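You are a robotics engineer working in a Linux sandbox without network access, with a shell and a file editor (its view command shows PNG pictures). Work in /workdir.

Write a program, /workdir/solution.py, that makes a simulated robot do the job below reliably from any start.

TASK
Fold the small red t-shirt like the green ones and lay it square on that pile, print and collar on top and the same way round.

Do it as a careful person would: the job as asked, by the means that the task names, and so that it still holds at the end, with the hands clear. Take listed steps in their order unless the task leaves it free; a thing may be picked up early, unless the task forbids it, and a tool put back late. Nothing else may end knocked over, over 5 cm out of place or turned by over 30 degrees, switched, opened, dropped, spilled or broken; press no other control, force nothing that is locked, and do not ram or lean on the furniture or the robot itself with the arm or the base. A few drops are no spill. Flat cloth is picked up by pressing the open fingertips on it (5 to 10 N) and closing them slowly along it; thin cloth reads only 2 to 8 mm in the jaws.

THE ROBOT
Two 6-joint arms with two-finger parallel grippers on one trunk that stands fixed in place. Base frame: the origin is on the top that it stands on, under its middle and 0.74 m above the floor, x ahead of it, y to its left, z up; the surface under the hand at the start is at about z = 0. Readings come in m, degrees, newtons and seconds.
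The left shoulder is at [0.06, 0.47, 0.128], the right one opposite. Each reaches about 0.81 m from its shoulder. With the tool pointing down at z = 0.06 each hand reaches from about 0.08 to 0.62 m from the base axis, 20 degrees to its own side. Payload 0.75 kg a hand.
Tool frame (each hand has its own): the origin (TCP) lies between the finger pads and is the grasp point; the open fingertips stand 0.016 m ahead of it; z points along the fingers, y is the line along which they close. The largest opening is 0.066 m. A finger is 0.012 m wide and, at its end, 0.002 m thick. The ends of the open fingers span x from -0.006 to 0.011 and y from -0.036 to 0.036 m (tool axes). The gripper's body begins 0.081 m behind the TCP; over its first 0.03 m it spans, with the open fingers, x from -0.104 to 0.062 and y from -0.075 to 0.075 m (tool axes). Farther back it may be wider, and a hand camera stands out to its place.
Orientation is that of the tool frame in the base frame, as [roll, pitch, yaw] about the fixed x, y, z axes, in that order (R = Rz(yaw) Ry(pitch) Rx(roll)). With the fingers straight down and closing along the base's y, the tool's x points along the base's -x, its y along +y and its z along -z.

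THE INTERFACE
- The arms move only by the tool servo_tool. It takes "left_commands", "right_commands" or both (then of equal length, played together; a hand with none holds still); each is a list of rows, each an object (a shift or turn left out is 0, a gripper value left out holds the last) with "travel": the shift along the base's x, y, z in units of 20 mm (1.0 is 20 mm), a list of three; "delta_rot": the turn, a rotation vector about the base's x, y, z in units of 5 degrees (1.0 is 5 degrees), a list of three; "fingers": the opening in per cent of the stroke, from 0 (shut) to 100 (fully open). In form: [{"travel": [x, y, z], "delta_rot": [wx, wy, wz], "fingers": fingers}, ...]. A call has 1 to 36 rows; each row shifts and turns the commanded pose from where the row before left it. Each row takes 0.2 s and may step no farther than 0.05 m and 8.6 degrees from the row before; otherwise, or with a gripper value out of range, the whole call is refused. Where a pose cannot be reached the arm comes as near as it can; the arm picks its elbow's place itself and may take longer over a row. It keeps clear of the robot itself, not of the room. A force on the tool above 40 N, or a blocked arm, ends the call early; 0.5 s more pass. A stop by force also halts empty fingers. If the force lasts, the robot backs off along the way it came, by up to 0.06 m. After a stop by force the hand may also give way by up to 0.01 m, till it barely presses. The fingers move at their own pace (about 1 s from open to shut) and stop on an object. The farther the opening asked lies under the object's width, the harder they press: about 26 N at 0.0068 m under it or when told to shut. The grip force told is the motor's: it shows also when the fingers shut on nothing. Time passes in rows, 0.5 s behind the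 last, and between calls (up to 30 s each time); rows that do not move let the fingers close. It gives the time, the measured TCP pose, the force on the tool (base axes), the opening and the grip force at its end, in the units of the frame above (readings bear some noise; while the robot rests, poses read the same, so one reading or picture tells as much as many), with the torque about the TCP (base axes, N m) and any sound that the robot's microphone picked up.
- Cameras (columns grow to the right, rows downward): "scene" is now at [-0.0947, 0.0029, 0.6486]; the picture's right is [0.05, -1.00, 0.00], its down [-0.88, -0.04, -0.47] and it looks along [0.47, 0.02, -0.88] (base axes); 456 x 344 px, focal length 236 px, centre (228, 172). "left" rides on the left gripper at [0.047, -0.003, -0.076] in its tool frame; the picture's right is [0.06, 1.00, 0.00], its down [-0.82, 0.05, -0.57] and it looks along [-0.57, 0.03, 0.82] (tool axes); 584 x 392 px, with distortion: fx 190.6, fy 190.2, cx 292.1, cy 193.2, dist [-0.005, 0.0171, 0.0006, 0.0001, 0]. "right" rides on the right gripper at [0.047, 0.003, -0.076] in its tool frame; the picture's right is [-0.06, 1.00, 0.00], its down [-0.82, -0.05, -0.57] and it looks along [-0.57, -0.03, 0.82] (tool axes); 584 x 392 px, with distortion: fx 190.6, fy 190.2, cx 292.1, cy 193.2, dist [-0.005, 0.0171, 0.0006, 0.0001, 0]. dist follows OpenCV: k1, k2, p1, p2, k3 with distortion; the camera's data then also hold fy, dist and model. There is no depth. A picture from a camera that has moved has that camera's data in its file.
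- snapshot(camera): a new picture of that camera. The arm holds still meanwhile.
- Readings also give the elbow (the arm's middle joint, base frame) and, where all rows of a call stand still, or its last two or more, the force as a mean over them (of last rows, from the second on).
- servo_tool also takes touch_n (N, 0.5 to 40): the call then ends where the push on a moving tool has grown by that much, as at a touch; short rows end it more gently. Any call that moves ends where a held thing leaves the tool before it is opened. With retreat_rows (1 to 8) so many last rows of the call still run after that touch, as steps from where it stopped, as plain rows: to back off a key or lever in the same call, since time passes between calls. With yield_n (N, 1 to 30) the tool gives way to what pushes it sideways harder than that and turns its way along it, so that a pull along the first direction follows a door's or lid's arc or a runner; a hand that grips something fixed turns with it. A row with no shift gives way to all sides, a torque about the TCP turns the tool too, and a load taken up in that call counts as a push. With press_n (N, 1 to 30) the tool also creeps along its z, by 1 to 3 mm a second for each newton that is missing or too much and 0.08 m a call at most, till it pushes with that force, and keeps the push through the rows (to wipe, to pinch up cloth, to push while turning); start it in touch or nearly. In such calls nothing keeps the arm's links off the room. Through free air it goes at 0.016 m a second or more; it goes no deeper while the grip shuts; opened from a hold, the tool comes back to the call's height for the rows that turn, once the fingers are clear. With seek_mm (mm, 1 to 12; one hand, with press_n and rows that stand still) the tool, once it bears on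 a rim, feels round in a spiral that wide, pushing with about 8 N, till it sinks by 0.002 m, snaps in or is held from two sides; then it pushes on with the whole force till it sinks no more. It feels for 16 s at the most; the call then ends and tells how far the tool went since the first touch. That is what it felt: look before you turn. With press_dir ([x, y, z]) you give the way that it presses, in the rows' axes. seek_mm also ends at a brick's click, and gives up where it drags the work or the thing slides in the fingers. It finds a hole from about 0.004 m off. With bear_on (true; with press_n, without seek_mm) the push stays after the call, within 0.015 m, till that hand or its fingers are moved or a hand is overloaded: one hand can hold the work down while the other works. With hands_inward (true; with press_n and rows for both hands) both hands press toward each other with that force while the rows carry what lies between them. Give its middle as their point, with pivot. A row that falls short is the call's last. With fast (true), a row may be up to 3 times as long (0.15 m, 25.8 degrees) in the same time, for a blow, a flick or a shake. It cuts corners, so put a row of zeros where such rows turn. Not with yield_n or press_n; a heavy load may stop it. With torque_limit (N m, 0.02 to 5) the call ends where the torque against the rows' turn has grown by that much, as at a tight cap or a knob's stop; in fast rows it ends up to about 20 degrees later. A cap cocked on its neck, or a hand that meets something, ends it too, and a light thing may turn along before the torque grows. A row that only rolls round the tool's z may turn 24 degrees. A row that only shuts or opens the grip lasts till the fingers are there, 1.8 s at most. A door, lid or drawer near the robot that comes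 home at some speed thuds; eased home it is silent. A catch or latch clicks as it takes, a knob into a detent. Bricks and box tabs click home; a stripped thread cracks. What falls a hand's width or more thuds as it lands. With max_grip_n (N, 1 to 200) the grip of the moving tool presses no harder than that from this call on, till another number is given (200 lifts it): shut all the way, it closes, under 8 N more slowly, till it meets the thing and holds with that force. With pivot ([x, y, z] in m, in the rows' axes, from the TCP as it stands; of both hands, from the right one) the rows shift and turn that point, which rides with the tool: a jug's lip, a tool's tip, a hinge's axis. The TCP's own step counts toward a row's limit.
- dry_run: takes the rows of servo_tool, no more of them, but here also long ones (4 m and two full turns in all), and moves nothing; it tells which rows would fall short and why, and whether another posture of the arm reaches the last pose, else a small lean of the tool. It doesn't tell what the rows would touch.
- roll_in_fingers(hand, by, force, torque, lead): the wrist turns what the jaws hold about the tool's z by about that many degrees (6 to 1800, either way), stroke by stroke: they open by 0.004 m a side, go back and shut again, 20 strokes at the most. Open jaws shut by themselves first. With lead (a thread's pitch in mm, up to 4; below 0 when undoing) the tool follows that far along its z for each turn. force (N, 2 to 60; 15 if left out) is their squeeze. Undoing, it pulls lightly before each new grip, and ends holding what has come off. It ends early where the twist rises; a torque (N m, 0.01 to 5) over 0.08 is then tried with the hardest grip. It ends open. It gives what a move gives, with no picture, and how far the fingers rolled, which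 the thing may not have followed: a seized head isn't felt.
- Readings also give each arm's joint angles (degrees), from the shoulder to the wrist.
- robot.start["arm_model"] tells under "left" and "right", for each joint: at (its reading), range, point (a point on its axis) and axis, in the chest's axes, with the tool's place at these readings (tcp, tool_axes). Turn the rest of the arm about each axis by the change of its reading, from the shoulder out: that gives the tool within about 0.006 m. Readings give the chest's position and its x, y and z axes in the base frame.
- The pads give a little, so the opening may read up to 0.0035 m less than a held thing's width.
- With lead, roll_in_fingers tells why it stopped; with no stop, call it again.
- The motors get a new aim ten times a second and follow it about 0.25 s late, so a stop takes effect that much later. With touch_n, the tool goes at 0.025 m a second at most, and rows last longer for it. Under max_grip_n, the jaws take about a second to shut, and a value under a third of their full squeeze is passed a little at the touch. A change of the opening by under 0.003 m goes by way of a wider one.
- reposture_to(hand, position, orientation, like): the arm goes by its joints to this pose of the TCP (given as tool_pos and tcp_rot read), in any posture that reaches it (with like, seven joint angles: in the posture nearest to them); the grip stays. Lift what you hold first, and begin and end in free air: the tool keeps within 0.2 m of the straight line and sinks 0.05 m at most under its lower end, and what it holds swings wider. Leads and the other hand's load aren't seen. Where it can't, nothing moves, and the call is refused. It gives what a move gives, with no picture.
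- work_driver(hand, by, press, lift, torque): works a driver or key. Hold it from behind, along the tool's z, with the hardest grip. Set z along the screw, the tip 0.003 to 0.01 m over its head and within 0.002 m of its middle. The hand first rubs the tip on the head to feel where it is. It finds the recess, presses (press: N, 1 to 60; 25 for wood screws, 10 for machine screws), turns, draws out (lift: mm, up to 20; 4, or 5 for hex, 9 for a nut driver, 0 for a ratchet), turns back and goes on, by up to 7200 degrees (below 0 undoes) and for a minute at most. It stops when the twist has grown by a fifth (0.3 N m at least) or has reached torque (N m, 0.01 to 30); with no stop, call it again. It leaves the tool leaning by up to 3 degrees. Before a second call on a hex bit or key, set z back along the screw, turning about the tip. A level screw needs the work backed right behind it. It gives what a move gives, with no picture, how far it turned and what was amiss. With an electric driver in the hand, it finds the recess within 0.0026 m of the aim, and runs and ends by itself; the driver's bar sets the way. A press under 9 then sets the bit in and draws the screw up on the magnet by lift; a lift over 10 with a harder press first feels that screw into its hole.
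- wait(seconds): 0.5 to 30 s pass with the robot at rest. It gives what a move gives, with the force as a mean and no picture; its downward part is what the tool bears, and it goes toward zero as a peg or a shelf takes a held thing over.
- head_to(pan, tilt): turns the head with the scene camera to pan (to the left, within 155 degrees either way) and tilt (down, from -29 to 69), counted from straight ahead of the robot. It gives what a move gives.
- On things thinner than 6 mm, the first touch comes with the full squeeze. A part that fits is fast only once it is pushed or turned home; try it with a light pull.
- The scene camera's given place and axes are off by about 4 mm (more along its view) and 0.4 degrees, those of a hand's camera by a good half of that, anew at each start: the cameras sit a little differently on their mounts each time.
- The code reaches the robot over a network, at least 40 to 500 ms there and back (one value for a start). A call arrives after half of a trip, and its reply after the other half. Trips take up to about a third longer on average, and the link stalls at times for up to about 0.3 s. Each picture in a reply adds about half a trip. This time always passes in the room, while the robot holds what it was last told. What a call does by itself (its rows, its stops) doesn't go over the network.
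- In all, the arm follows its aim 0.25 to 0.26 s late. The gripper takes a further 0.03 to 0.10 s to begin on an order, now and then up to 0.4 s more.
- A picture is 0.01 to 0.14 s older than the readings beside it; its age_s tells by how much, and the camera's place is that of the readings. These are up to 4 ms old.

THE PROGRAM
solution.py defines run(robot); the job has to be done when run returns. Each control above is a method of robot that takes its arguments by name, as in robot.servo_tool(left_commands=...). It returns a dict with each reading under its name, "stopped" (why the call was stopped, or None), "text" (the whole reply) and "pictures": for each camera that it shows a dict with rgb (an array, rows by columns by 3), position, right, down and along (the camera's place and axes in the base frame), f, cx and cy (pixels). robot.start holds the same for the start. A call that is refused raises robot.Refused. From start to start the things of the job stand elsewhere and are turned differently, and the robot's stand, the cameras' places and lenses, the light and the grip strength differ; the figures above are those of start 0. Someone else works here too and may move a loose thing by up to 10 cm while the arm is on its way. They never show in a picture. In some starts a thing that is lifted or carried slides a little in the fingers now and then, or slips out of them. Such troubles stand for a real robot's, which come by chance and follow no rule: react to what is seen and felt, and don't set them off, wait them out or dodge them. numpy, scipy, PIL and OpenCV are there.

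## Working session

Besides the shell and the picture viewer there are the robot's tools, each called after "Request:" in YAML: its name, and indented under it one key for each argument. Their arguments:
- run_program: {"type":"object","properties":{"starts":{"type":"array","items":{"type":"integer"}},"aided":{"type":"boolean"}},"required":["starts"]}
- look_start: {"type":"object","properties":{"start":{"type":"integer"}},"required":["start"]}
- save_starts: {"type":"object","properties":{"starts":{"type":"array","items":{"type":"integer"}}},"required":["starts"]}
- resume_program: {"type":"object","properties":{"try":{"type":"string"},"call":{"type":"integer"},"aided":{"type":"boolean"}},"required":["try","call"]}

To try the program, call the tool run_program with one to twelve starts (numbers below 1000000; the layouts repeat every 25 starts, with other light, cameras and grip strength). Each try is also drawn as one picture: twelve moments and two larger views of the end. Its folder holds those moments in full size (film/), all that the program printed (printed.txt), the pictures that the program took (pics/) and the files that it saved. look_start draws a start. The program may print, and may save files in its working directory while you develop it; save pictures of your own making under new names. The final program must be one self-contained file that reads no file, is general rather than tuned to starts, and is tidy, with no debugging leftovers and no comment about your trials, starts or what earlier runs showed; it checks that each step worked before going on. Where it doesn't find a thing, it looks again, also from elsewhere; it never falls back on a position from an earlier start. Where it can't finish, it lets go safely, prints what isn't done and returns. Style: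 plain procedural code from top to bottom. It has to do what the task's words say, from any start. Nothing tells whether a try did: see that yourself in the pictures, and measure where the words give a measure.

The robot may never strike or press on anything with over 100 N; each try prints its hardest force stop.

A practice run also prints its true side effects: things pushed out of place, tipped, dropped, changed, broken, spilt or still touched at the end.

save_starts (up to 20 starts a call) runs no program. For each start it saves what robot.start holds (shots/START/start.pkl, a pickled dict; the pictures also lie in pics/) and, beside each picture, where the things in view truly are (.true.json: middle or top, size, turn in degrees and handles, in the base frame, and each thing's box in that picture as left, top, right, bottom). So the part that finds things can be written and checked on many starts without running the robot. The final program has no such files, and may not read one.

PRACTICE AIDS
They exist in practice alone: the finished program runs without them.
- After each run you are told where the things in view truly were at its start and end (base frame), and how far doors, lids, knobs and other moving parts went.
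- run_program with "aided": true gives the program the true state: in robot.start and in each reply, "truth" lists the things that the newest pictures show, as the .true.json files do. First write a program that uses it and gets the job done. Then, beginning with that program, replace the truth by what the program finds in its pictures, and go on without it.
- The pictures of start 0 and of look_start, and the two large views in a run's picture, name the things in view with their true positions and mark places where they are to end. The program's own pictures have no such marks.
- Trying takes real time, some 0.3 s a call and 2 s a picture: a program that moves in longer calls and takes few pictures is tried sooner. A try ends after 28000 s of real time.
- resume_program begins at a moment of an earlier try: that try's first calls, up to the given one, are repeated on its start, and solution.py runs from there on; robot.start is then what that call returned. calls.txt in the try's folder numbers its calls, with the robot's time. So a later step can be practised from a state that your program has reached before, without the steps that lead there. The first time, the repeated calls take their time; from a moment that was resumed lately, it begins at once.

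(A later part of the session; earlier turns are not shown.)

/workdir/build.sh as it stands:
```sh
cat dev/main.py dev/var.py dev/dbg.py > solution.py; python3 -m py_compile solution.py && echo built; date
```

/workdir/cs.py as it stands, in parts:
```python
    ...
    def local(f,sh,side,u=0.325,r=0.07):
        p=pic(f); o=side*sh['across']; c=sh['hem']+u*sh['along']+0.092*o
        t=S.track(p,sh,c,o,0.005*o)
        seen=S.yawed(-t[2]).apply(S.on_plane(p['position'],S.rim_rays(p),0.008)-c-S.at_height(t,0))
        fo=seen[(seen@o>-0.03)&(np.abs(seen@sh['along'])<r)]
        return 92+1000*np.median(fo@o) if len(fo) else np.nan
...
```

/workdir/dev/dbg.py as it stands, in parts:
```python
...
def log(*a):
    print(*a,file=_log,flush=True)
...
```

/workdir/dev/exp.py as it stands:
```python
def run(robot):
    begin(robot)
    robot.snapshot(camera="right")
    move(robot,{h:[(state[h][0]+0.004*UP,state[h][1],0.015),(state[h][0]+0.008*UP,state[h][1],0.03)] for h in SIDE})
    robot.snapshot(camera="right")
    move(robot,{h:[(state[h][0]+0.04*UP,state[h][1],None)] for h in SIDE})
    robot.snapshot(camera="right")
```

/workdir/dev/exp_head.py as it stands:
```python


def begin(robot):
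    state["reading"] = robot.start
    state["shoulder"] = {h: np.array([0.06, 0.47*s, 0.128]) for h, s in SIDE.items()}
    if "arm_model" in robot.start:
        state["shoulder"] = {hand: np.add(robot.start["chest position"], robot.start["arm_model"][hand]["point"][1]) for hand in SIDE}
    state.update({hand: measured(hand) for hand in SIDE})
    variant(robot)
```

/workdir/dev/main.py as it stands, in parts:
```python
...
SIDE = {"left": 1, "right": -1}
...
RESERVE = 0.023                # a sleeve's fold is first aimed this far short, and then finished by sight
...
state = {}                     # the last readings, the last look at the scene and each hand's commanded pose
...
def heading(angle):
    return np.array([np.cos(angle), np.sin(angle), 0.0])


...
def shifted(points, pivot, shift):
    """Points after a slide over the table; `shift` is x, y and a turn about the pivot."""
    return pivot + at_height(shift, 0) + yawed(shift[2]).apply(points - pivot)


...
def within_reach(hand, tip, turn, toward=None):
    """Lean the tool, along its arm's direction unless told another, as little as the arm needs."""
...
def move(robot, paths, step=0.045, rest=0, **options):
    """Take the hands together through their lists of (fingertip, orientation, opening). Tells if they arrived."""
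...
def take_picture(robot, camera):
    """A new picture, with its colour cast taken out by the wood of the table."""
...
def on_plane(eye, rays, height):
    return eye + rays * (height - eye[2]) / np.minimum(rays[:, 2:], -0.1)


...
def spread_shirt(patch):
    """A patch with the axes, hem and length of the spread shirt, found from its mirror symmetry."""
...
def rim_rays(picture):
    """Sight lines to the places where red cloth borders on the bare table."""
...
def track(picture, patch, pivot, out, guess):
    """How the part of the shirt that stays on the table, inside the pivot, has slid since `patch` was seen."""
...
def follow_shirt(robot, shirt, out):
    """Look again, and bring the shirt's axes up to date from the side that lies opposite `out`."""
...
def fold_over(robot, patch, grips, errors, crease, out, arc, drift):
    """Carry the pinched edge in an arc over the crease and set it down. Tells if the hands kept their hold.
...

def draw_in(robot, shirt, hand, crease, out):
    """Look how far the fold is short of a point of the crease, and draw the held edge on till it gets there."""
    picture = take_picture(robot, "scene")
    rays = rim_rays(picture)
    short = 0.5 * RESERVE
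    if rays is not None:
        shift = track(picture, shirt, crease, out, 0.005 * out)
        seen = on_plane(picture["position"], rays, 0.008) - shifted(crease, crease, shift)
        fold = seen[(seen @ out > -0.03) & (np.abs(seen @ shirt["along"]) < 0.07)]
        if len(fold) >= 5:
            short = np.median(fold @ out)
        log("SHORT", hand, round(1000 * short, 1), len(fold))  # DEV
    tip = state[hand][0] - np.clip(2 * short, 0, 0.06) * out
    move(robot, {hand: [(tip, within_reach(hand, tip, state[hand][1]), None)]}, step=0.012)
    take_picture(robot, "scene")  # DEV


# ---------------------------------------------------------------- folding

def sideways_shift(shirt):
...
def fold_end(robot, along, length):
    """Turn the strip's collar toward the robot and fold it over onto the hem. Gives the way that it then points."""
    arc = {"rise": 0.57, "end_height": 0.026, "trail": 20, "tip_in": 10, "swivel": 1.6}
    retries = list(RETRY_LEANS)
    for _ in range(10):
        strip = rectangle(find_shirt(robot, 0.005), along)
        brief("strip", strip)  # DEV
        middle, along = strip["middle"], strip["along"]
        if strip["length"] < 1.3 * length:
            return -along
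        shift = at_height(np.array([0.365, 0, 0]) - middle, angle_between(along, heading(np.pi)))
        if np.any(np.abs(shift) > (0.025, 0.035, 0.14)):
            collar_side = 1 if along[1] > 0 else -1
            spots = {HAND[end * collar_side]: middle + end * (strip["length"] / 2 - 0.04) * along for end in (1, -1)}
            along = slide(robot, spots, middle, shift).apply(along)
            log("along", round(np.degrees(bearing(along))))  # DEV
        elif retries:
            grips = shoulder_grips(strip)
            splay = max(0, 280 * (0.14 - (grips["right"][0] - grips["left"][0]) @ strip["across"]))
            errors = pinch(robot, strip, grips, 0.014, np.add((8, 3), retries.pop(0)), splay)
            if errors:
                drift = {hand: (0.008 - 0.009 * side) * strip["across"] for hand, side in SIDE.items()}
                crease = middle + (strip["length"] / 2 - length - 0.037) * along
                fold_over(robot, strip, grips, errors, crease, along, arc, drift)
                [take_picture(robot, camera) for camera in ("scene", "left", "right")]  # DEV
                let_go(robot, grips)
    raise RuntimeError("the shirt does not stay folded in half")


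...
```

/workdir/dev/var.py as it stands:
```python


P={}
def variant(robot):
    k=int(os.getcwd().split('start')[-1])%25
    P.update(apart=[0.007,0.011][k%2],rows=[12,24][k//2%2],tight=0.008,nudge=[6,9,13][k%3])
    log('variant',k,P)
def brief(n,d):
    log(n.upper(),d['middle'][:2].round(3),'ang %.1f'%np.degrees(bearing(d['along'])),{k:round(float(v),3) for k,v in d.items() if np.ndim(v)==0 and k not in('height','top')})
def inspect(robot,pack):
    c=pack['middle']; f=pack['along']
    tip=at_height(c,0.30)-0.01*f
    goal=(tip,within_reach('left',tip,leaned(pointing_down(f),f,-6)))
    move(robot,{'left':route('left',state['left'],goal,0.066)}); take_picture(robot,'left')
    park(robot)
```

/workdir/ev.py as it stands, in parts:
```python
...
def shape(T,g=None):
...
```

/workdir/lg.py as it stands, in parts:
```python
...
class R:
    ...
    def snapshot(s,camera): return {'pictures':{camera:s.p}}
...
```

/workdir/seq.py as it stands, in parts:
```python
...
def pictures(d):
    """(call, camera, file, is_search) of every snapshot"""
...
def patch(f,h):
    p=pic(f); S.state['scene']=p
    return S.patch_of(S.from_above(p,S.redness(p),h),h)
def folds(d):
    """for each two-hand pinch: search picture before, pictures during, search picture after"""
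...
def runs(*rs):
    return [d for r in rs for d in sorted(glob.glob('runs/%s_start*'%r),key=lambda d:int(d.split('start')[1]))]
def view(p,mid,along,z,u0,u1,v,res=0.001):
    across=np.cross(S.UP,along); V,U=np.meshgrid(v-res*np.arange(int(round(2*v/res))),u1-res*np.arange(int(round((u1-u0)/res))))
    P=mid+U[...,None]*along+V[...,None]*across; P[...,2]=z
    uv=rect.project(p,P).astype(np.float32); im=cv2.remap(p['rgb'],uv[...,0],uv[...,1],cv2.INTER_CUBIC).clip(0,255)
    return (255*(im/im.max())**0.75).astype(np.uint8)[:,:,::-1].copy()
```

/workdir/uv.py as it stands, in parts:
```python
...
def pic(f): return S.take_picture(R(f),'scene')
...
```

View /workdir/pics/m.png

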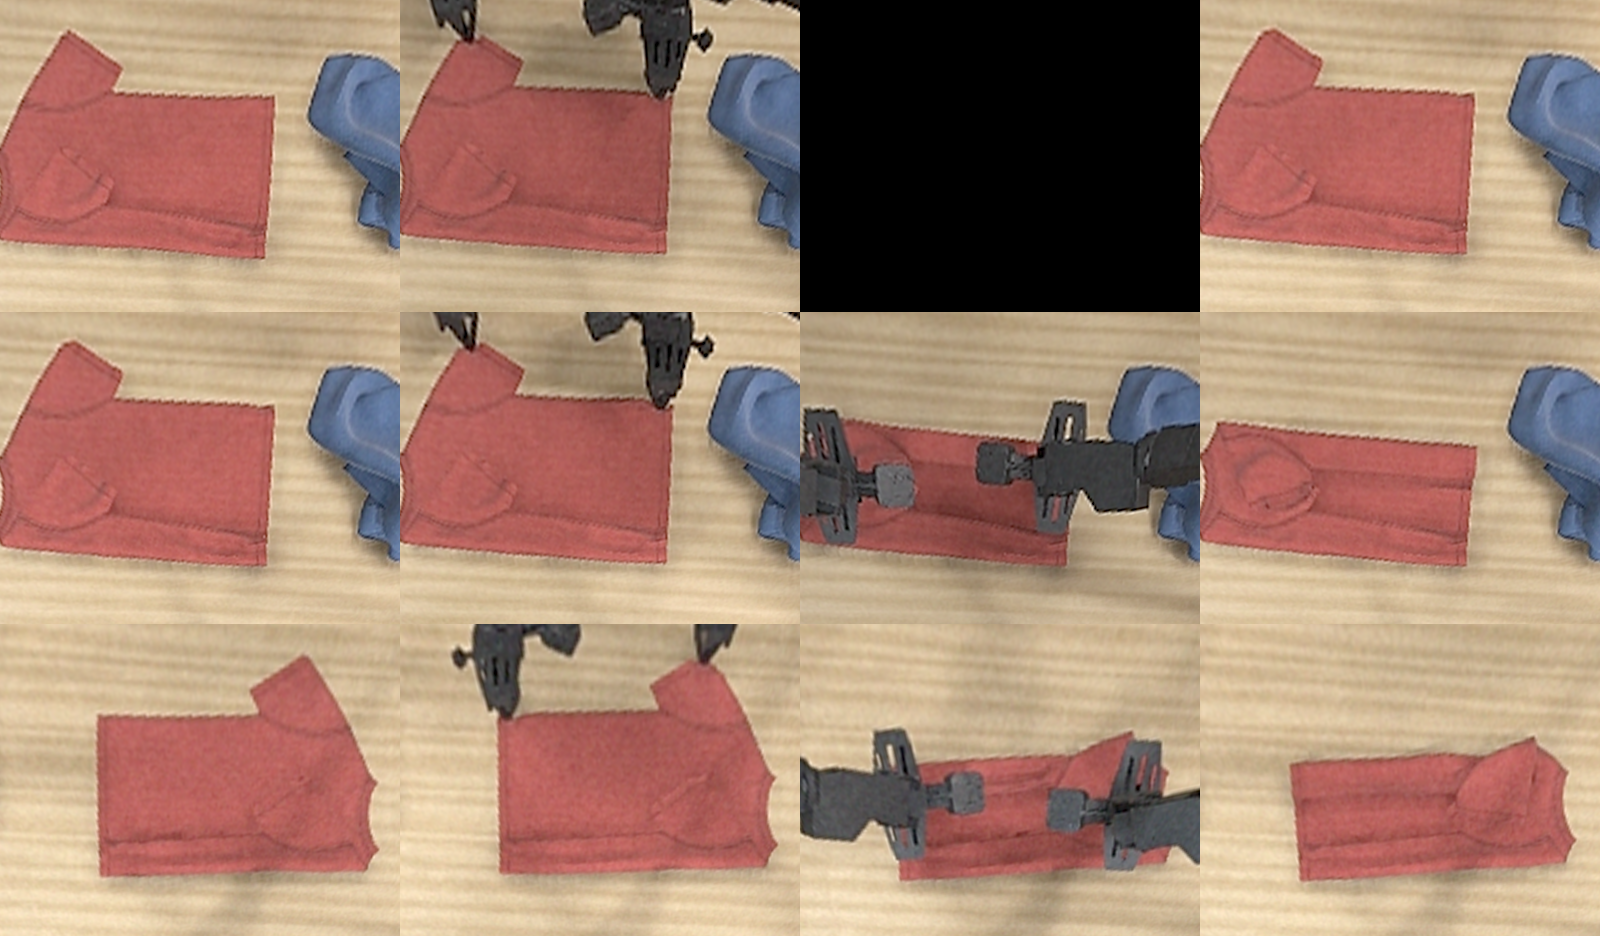

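```bash
cd /workdir && python3 - <<'E'
from seq import *
b,dur,a=folds('runs/041_start1010')[1]
print(b,dur,a)
ims=[view(pic(p[2]),np.array([0,-0.15,0]),S.heading(0),0.005,0.12,0.52,0.2,0.0008) for p in (dur[-2],dur[-1],a)]
h=cv2.imread([p for p in dur if p[1]=='right'][0][2]); 
top=np.hstack(ims); bot=np.zeros((392,top.shape[1],3),np.uint8); bot[:,:584]=h
cv2.imwrite('pics/m.png',np.vstack([top,bot]))
E
sed -n 40,60p runs/041_start1010/calls.txt | tr '\n' ';'; ls runs/041_start1010/film; grep -h "^SHORT" runs/040*/log.txt | tr '\n' ';'
```

```text
(43, 'scene', 'runs/041_start1010/pics/050_scene.png', True) [(45, 'scene', 'runs/041_start1010/pics/052_scene.png', False), (46, 'right', 'runs/041_start1010/pics/053_right.png', False), (47, 'left', 'runs/041_start1010/pics/054_left.png', False), (51, 'scene', 'runs/041_start1010/pics/059_scene.png', False), (53, 'scene', 'runs/041_start1010/pics/061_scene.png', False)] (59, 'scene', 'runs/041_start1010/pics/068_scene.png', True)
40 72.7 s servo_tool;41 73.7 s reposture_to;42 74.7 s reposture_to;43 74.9 s snapshot;44 79.5 s servo_tool;45 79.7 s snapshot;46 80.0 s snapshot;47 80.4 s snapshot;48 82.6 s servo_tool;49 83.5 s servo_tool;50 91.7 s servo_tool;51 91.9 s snapshot;52 95.7 s servo_tool;53 95.9 s snapshot;54 97.2 s servo_tool;55 99.3 s servo_tool;56 103.7 s servo_tool;57 104.7 s reposture_to;58 105.7 s reposture_to;59 105.9 s snapshot;60 106.3 s snapshot;00_0s.png
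01_25s.png
02_45s.png
03_74s.png
04_104s.png
05_119s.png
06_153s.png
07_156s.png
08_174s.png
09_198s.png
10_201s.png
11_211s.png
SHORT right 1.4 43;SHORT right 5.4 29;SHORT left 11.5 38;SHORT left 7.2 23;SHORT left 22.1 43;SHORT left 15.8 23;SHORT left 4.6 37;SHORT left 14.1 31;SHORT left 10.7 48;SHORT left 10.4 25;SHORT right 4.0 45;SHORT right 12.0 28;SHORT left 17.8 43;SHORT left 18.6 24;SHORT right 3.6 56;SHORT right 8.2 27;SHORT left 5.7 30;SHORT left 11.0 17;SHORT left 13.3 44;SHORT left 8.8 26;SHORT left 12.6 37;SHORT left 16.2 20;SHORT right 6.6 59;SHORT right 19.5 34;
```

View /workdir/pics/m.png

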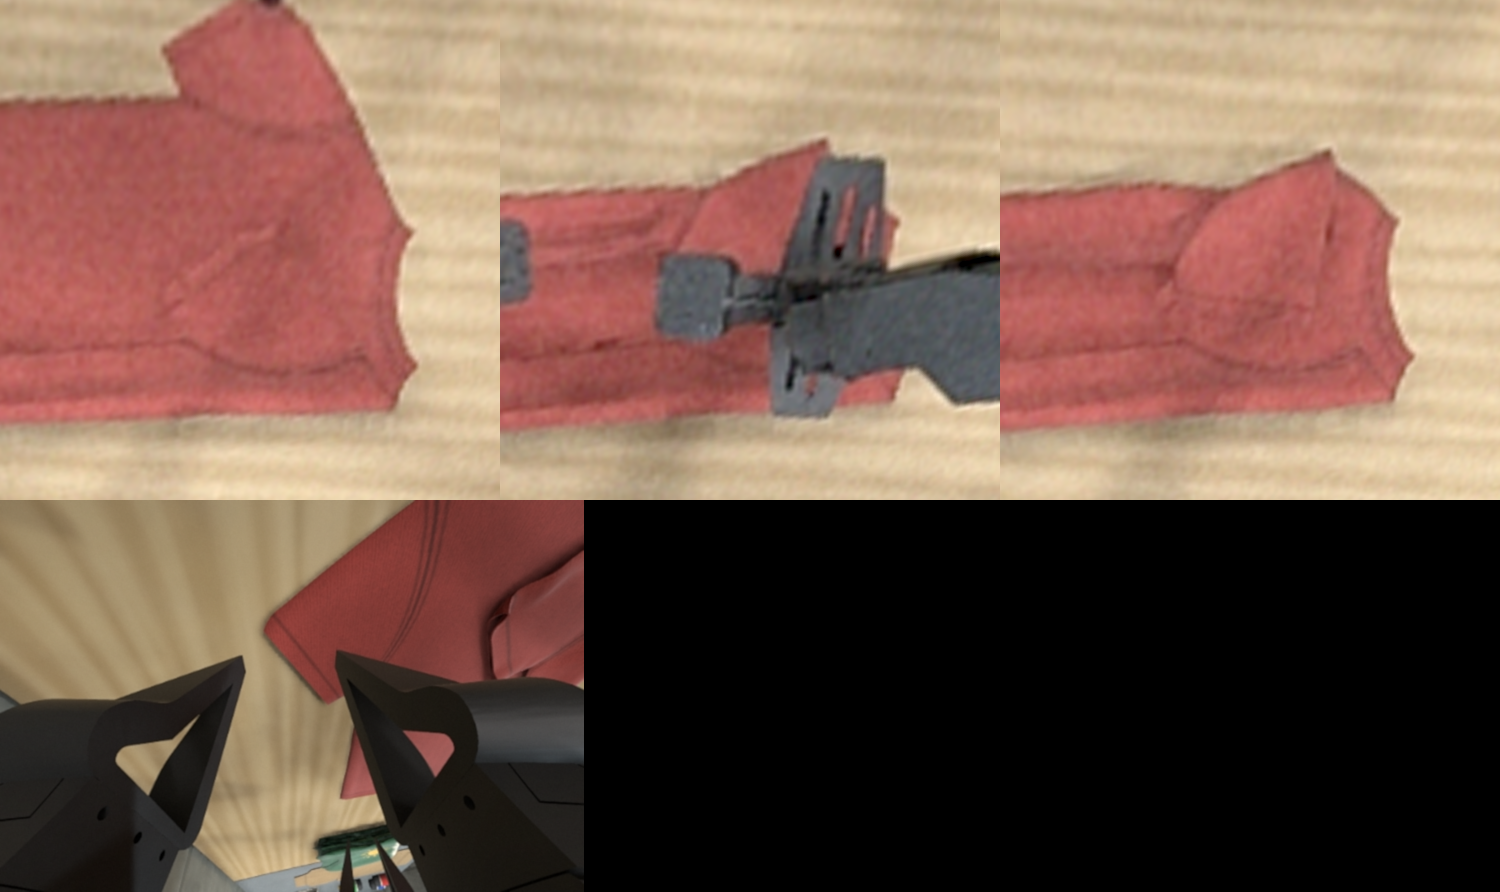

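```bash
cd /workdir && for r in 025 026 027 028 029 030 031 032 039 040; do echo "run $r: $(ls -d runs/${r}_start* 2>/dev/null | wc -l) starts"; done; grep -H -B4 -E "^HELD False|tow stopped" runs/02[5-9]*/log.txt runs/03*/log.txt runs/040*/log.txt | grep -E "HELD|tow stopped|servo" | cut -c1-330 | head -60
```

```text
run 025: 12 starts
run 026: 12 starts
run 027: 12 starts
run 028: 1 starts
run 029: 1 starts
run 030: 12 starts
run 031: 12 starts
run 032: 1 starts
run 039: 12 starts
run 040: 12 starts
runs/031_start261/log.txt-#48 servo_tool t=96.6 real=656 | l n=14 tip [406 154  17] lag [100   8   1] F [-3.0, 4.5, -0.3] w 0.0 | r n=14 tip [ 461 -157   54] lag [245  -3  38] F [-4.3, -4.2, 0.4] w 2.2 stopped in row 6 (left hand): the held thing left the tool; the commanded pose is now the measured one
runs/031_start261/log.txt:HELD False [2.2, 0.0]
runs/039_start317/log.txt-#83 servo_tool t=149.0 real=1197 | l n=19 tip [177  92  26] lag [-419   -1    2] F [-0.2, -0.6, 1.3] w 1.9 | r n=19 tip [157 -74  27] lag [-439    9    2] F [-0.8, 0.4, 1.8] w 0.0 stopped in row 4 (right hand): the held thing left the tool; the commanded pose is now the measured one
runs/039_start317/log.txt:HELD False [1.9, 0.0]
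```

```bash
cd /workdir && cat buildx.sh; cat > solution.py <<'E'
def run(robot):
    print({k:v for k,v in robot.start.items() if 'width' in k or 'tool_pos' in k or k=='stopped' or 'force' in k})
    for c in ('right','left'): robot.snapshot(camera=c)
E
```

```text
cat dev/main.py dev/var.py dev/exp_head.py dev/exp.py dev/dbg.py > solution.py; python3 -m py_compile solution.py && echo built; date
```

Request:
resume_program:
  try: "041_start1010"
  call: 52
  aided: true

```text
start 1010: the program ran to its end; ended at 97 s after 2 calls; force stops 0; side effects: child shirt is still touched; picture: runs/042_start1010/film.png
truly, at the start (base frame, m): small red t-shirt middle [0.341, -0.033, 0.002], its own corners (two of the hem, then the upper outer ends) [[0.148, -0.243, 0.002], [0.08, 0.083, 0.002], [0.402, 0.238, 0.003], [0.505, -0.256, 0.003]], the middle of its top edge [0.539, 0.009, 0.002], 100% lying open; folded green t-shirt middle [0.371, 0.443, 0.031], turned -82.0 degrees; folded green t-shirt middle [0.382, 0.453, 0.01], turned -85.0 degrees; blue work shorts middle [0.325, -0.528, 0.027], its own corners (two of the hem, then the upper outer ends) [[0.363, -0.485, 0.002], [0.236, -0.49, 0.001], [0.296, -0.487, 0.013], [0.325, -0.439, 0.001]], the middle of its top edge [0.184, -0.504, 0.034], 24% lying open
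truly, at the end (base frame, m): small red t-shirt middle [0.279, -0.062, 0.008], its own corners (two of the hem, then the upper outer ends) [[0.223, 0.152, 0.01], [0.294, 0.167, 0.019], [0.285, -0.199, 0.027], [0.334, -0.166, 0.01]], the middle of its top edge [0.289, -0.263, 0.002], 54% lying open; folded green t-shirt middle [0.371, 0.443, 0.031], turned -82.0 degrees; folded green t-shirt middle [0.382, 0.453, 0.01], turned -85.0 degrees; blue work shorts middle [0.325, -0.528, 0.027], its own corners (two of the hem, then the upper outer ends) [[0.363, -0.485, 0.002], [0.236, -0.49, 0.001], [0.296, -0.487, 0.013], [0.325, -0.439, 0.001]], the middle of its top edge [0.184, -0.504, 0.034], 24% lying open
truly, parts that move: brown sample box right back ear turns from 90 (shut) to 0 (open) degrees: 0 at the start, 0 to 0 on the way, 0 at the end; brown sample box right lid wing turns from 90 (shut) to 0 (open) degrees: 0 at the start, 0 to 0 on the way, 0 at the end; brown sample box right side turns from 90 (shut) to 0 (open) degrees: 0 at the start, 0 to 0 on the way, 0 at the end
{'stopped': None, 'left_tool_pos': [0.2925, 0.1391, 0.0301], 'left_contact_force': [0.2, -1.5, 1.8], 'left_width': 0.0022, 'left_finger_force': 5.1, 'right_tool_pos': [0.2626, -0.164, 0.0398], 'right_contact_force': [0.1, 1.1, 1.8], 'right_width': 0.0022, 'right_finger_force': 27.3}
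```

```bash
cd /workdir && cp dev/final_041.py solution.py; ls runs/042_start1010/pics | tail; python3 - <<'E'
import cv2,glob,numpy as np
fs=sorted(glob.glob('/workdir/runs/042_start1010/pics/*.png')); print(fs)
ims=[cv2.imread(f) for f in fs[-2:]]
cv2.imwrite('/workdir/pics/m.png',cv2.resize(np.hstack(ims),None,fx=1.35,fy=1.35))
E
```

```text
067_right.json
067_right.png
068_left.json
068_left.png
['/workdir/runs/042_start1010/pics/067_right.png', '/workdir/runs/042_start1010/pics/068_left.png']
```

View /workdir/pics/m.png

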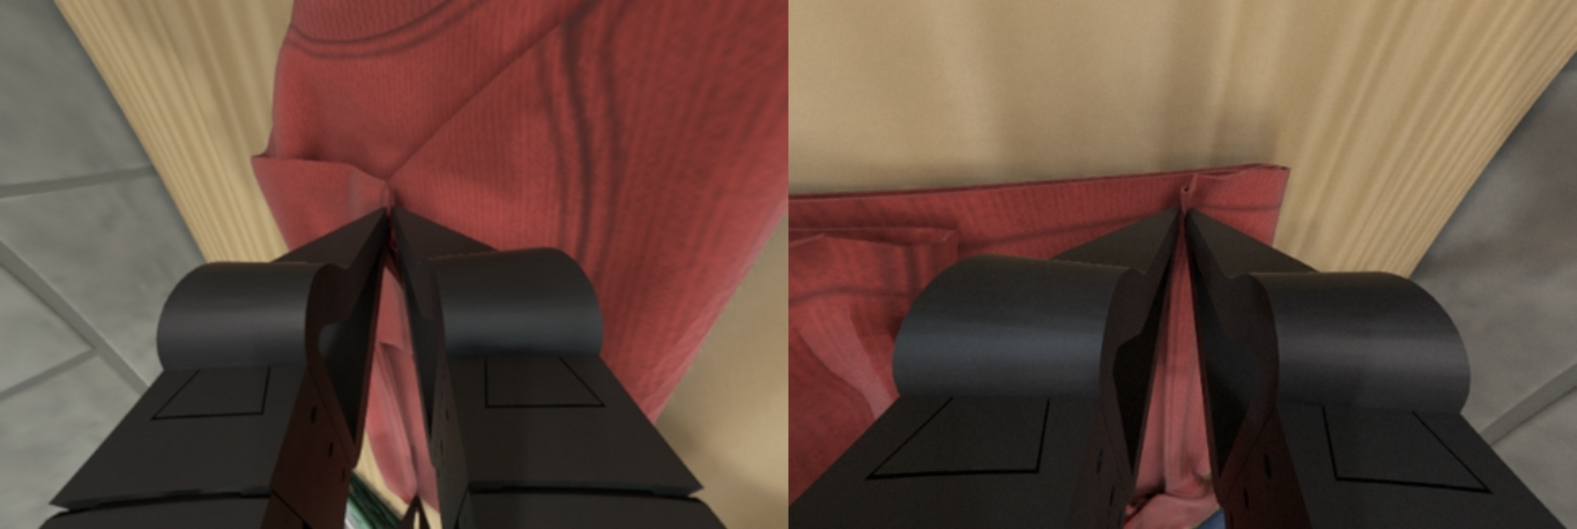

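```bash
cd /workdir && cat cs.py; cat > di.py <<'E'
# rim profile seen by draw_in, and the profile afterwards
from seq import *
ims=[]
for d in runs(*sys.argv[1:]):
    F=[f for f in folds(d)][:-1]
    P=[p for p in pictures(d) if p[3]]
    shirt=S.spread_shirt(patch(F[0][0][2],0.002)); near=-1 if shirt['across'][0]>0 else 1
    def follow(shirt,p,out):
        pt=patch(p[2],0.003); S.find_shirt=lambda r,h:pt
        return S.follow_shirt(None,shirt,out)
    for k,(b,dur,a) in enumerate(F):
        side=near if k==0 else -near
        if k==1: shirt=follow(shirt,b,-side*shirt['across'])
        hem,along,out=shirt['hem'],shirt['along'],side*shirt['across']; middle=hem+shirt['length']/2*along
        sleeve=shirt['outline'][(shirt['outline']-middle)@along>0]-hem
        cu=np.mean(sleeve[sleeve@out>(sleeve@out).max()-0.006]@along)-0.005; chest=hem+cu*along
        crease=chest+0.09*out; sc=[p for p in dur if p[1]=='scene']
        new=follow(shirt,a,out)
        if len(sc)>=3:
            p=pic(sc[2][2]); rays=S.rim_rays(p); shift=S.track(p,shirt,crease,out,0.005*out)
            c=S.shifted(crease,crease,shift); seen=S.on_plane(p['position'],rays,0.008)-c
            fold=seen[(seen@out>-0.03)&(np.abs(seen@along)<0.07)]
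            sg=np.sign(np.cross(S.UP,out)@along)
            im=view(p,c,out,0.008,-0.04,0.06,0.1,0.001)
            for q in fold: cv2.circle(im,(int(100-sg*1000*q@along),int(60-1000*q@out)),1,(0,255,0),-1)
            im2=view(pic(a[2]),new['hem']+cu*new['along']+0.09*side*new['across'],side*new['across'],0.008,-0.04,0.04,0.1,0.001)
            im[60]=255; im2[40]=255; im=np.vstack([im,im2])
            if sg>0: im=im[:,::-1].copy()
            cv2.putText(im,'%s %d: %d'%(d.split('start')[1],k,1000*np.median(fold@out)),(4,14),0,0.5,(255,0,0),1); ims.append(im)
        shirt=new
while len(ims)%8: ims.append(0*ims[0])
cv2.imwrite('pics/m.png',np.vstack([np.hstack(ims[i:i+8]) for i in range(0,len(ims),8)]))
E
python3 di.py 040 041
```

```text
from seq import *
rows=[]
for d in runs(*sys.argv[1:]):
    F=[f for f in folds(d) if sum(q[1]=='scene' for q in f[1])>=3]
    if len(F)<3: print(d,len(F)); continue
    sh=S.spread_shirt(patch(F[0][0][2],0.002)); near=-1 if sh['across'][0]>0 else 1
    def follow(f,sh,side):
        S.find_shirt=lambda r,h: patch(f,h)
        return S.follow_shirt(None,sh,side*sh['across'])
    def local(f,sh,side,u=0.325,r=0.07):
        p=pic(f); o=side*sh['across']; c=sh['hem']+u*sh['along']+0.092*o
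        t=S.track(p,sh,c,o,0.005*o)
        seen=S.yawed(-t[2]).apply(S.on_plane(p['position'],S.rim_rays(p),0.008)-c-S.at_height(t,0))
        fo=seen[(seen@o>-0.03)&(np.abs(seen@sh['along'])<r)]
        return 92+1000*np.median(fo@o) if len(fo) else np.nan
    s1=follow(F[0][2][2],sh,near); s2=follow(F[1][0][2],s1,near)
    r=[]
    for f,q,side in ((F[0],sh,near),(F[1],s2,-near)):
        ps=[x for x in f[1] if x[1]=='scene'][2:4]+[f[2]]
        r+=[local(x[2],q,side) for x in ps]+[local(f[2][2],q,side,0.06,0.04)]
    st=S.rectangle(patch(F[2][0][2],0.005),S.heading(np.pi))
    r+=[1000*np.linalg.norm(S.edge_along(st,st['middle']+u*st['along'],st['across'])-S.edge_along(st,st['middle']+u*st['along'],-st['across'])) for u in (-0.19,-0.1,0,0.1,0.18)]
    pk=S.folded_shirt(pic(F[-1][2][2]),S.heading(0),0)
    r+=[1000*pk['width'],1000*pk['length']]
    rows.append(r); f=lambda x:' '.join('%3.0f'%v for v in x)
    print(d[-3:],'%+d'%np.sign(sh['along'][1]),'near',f(r[:4]),'| far',f(r[4:8]),'| w',f(r[8:13]),'| pack',f(r[13:]))
print(np.nanmean(rows,0).round()); print(np.nanstd(rows,0).round(1))
```

View /workdir/pics/m.png

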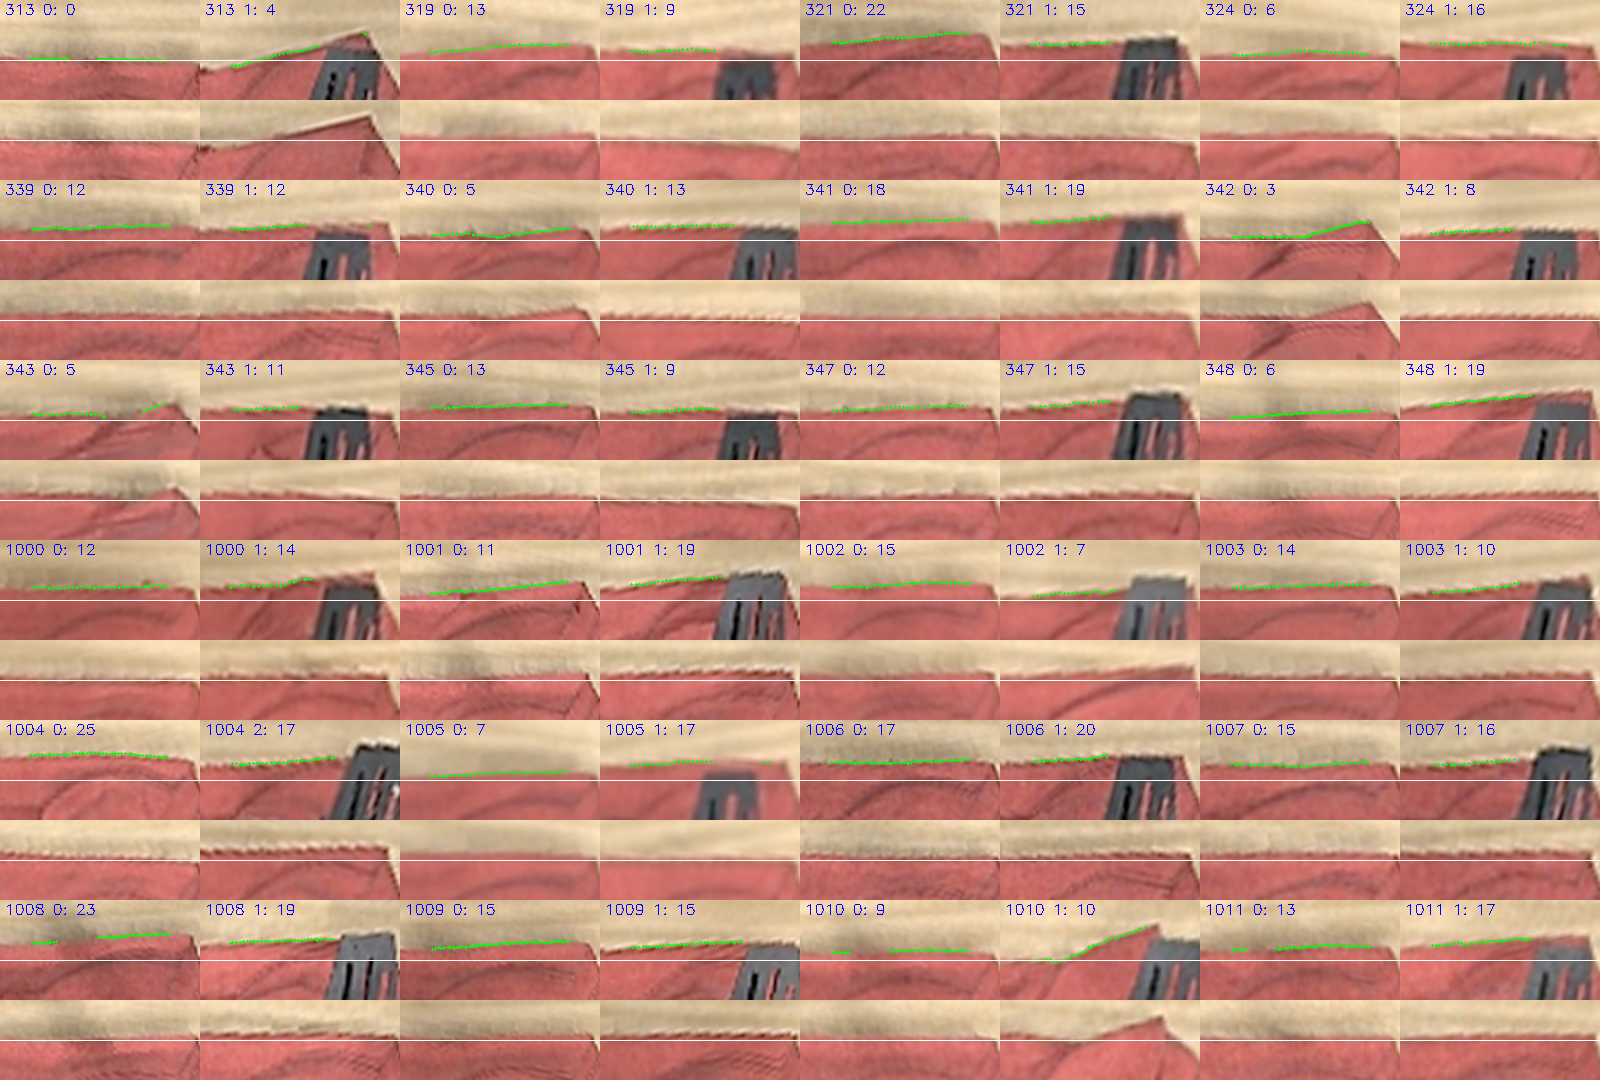

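```bash
cd /workdir && python3 - <<'E'
s=open('dev/main.py').read()
a=s.index('def draw_in('); b=s.index('# ---------------------------------------------------------------- folding')
s=s[:a]+'''def draw_in(robot, shirt, hand, crease, out):
    """Look how far the fold stands out beyond a point of the crease, and draw the held edge on till it is in line."""
    for allowed in (0, 0.007):
        picture = take_picture(robot, "scene")
        rays = rim_rays(picture)
        beyond = 0 if allowed else 0.5 * RESERVE
        if rays is not None:
            shift = track(picture, shirt, crease, out, 0.005 * out)
            seen = on_plane(picture["position"], rays, 0.008) - shifted(crease, crease, shift)
            fold = seen[(np.abs(seen @ out - 0.02) < 0.05) & (np.abs(seen @ shirt["along"]) < 0.08)]
            if len(fold) >= 5:
                beyond = np.percentile(fold @ out, 95)
            log("SHORT", hand, round(1000 * beyond, 1), len(fold), round(1000 * np.median(fold @ out), 1))  # DEV
        if beyond > allowed:
            tip = state[hand][0] - min(2 * beyond, 0.06) * out
            move(robot, {hand: [(tip, within_reach(hand, tip, state[hand][1]), None)]}, step=0.012)


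'''+s[b:]
s=s.replace('''                crease = middle + (strip["length"] / 2 - length - 0.037) * along
                fold_over(robot, strip, grips, errors, crease, along, arc, drift)
                [take_picture(robot, camera) for camera in ("scene", "left", "right")]  # DEV
''','''                crease = middle - (max(length - strip["length"] / 2, -0.008) + 0.037) * along
                fold_over(robot, strip, grips, errors, crease, along, arc, drift)
                [take_picture(robot, camera) for camera in ("scene", "left", "right")]  # DEV
                slack = {hand: state[hand][0] + 0.011 * side * strip["across"] for hand, side in SIDE.items()}
                move(robot, {hand: [(tip, state[hand][1], None)] for hand, tip in slack.items()})
''')
open('dev/main.py','w').write(s)
E
grep -h "^STRIP" runs/040*/log.txt | awk 'NR%3==2' | cut -c1-100; sh build.sh
```

```text
STRIP [ 0.368 -0.002] ang -177.8 {'length': 0.443, 'width': 0.178}
STRIP [ 0.378 -0.011] ang -179.1 {'length': 0.451, 'width': 0.182}
STRIP [ 0.37 -0.  ] ang 179.8 {'length': 0.453, 'width': 0.184}
STRIP [ 0.368 -0.007] ang -177.9 {'length': 0.445, 'width': 0.185}
STRIP [0.368 0.001] ang 178.5 {'length': 0.455, 'width': 0.188}
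STRIP [0.354 0.006] ang 178.5 {'length': 0.456, 'width': 0.181}
STRIP [ 0.371 -0.009] ang 177.9 {'length': 0.445, 'width': 0.184}
STRIP [ 0.357 -0.001] ang 178.3 {'length': 0.446, 'width': 0.185}
STRIP [0.372 0.006] ang -179.9 {'length': 0.446, 'width': 0.188}
STRIP [ 0.367 -0.001] ang -179.6 {'length': 0.448, 'width': 0.179}
STRIP [0.364 0.007] ang -179.1 {'length': 0.444, 'width': 0.185}
STRIP [ 0.366 -0.002] ang -179.8 {'length': 0.454, 'width': 0.181}
built
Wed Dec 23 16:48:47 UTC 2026
```

```bash
cd /workdir && sed -i 's/2, -0.008) + 0.037/2, -0.013) + 0.037/' dev/main.py && sh build.sh && cat mock.py | head -40
```

```text
built
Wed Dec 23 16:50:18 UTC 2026
# exercise the code paths with recorded pictures and an ideal arm
import os,sys,pickle,numpy as np,traceback
os.chdir('/tmp/m_start1'); sys.path.insert(0,'/workdir')
import solution as S
from scipy.spatial.transform import Rotation as Ro
class M:
    Refused=KeyError
    def __init__(s,run,k):
        s.R={r[0]:r for r in pickle.load(open(f'/workdir/runs/{run}_start{k}/rec.pkl','rb'))}
        s.start=pickle.load(open(f'/workdir/shots/{k}/start.pkl','rb')); s.r={k:v for k,v in s.start.items()}; s.r['stopped']=None; s.r['text']=''; s.seq=[]
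    def servo_tool(s,**k):
        for h in S.SIDE:
            for row in k.get(h+'_commands',[]):
                t=np.array(row.get('travel',[0,0,0]))*.02; w=np.array(row.get('delta_rot',[0,0,0]))*5
                assert np.linalg.norm(t)<=.05 and np.linalg.norm(w)<=8.6
                s.r[h+'_tool_pos']=list(s.r[h+'_tool_pos']+t); s.r[h+'_tcp_rot']=list((Ro.from_rotvec(w,degrees=True)*Ro.from_euler('xyz',s.r[h+'_tcp_rot'],degrees=True)).as_euler('xyz',degrees=True))
                if 'fingers' in row: s.r[h+'_width']=max(.002,row['fingers']*.00066)
            s.r[h+'_contact_force']=[0,0,round(max(0,(0.02-s.r[h+'_tool_pos'][2])*1500),1)]
        return dict(s.r)
    def reposture_to(s,hand,position,orientation,like): s.r[hand+'_tool_pos']=position; s.r[hand+'_tcp_rot']=orientation; return dict(s.r)
    def head_to(s,pan,tilt): s.r['head pan, tilt']=[pan,tilt]; return dict(s.r)
    def snapshot(s,camera):
        if camera=='scene' and s.r['left_tool_pos'][2]>.27 and s.seq: s.cur=s.seq.pop(0)
        return {'text':'','pictures':{camera:s.R[s.cur][2]}}
def setup(run,k):
    m=M(run,k); r=S._Spy(m); S.state['reading']=m.start
    S.state['shoulder']={h:np.add(m.start['chest position'],m.start['arm_model'][h]['point'][1]) for h in S.SIDE}
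    for h in S.SIDE: S.state[h]=S.measured(h)
    S.variant(r); S.park(r)
    return m,r
def t(f):
    try: return f()
    except Exception: print(traceback.format_exc()[-500:])
if __name__=='__main__':
    m,r=setup('013',5); ideal=lambda *a:(np.zeros(3),Ro.identity()); S.corner_error=ideal; S.pinch.__defaults__=(0,ideal,0.07)
    k=[k for k,v in m.R.items() if v[1]=='scene' and v[3]['left_tool_pos'][2]>0.27]; print(k)
    m.seq=k[1:3]; sh=t(lambda:S.lay_sideways(r))
    m.seq=[k[3]]*3; t(lambda:S.fold_side(r,sh,-1 if sh['across'][0]>0 else 1,0.18,sh['hem']+sh['length']/2*sh['along']))
    m.seq=k[6:9]; print(t(lambda:S.fold_end(r,sh['along'],0.21)))
    m.seq=k[9:]; print(t(lambda:S.flaws_of(*S.stack(r,S.heading(0)))))
```

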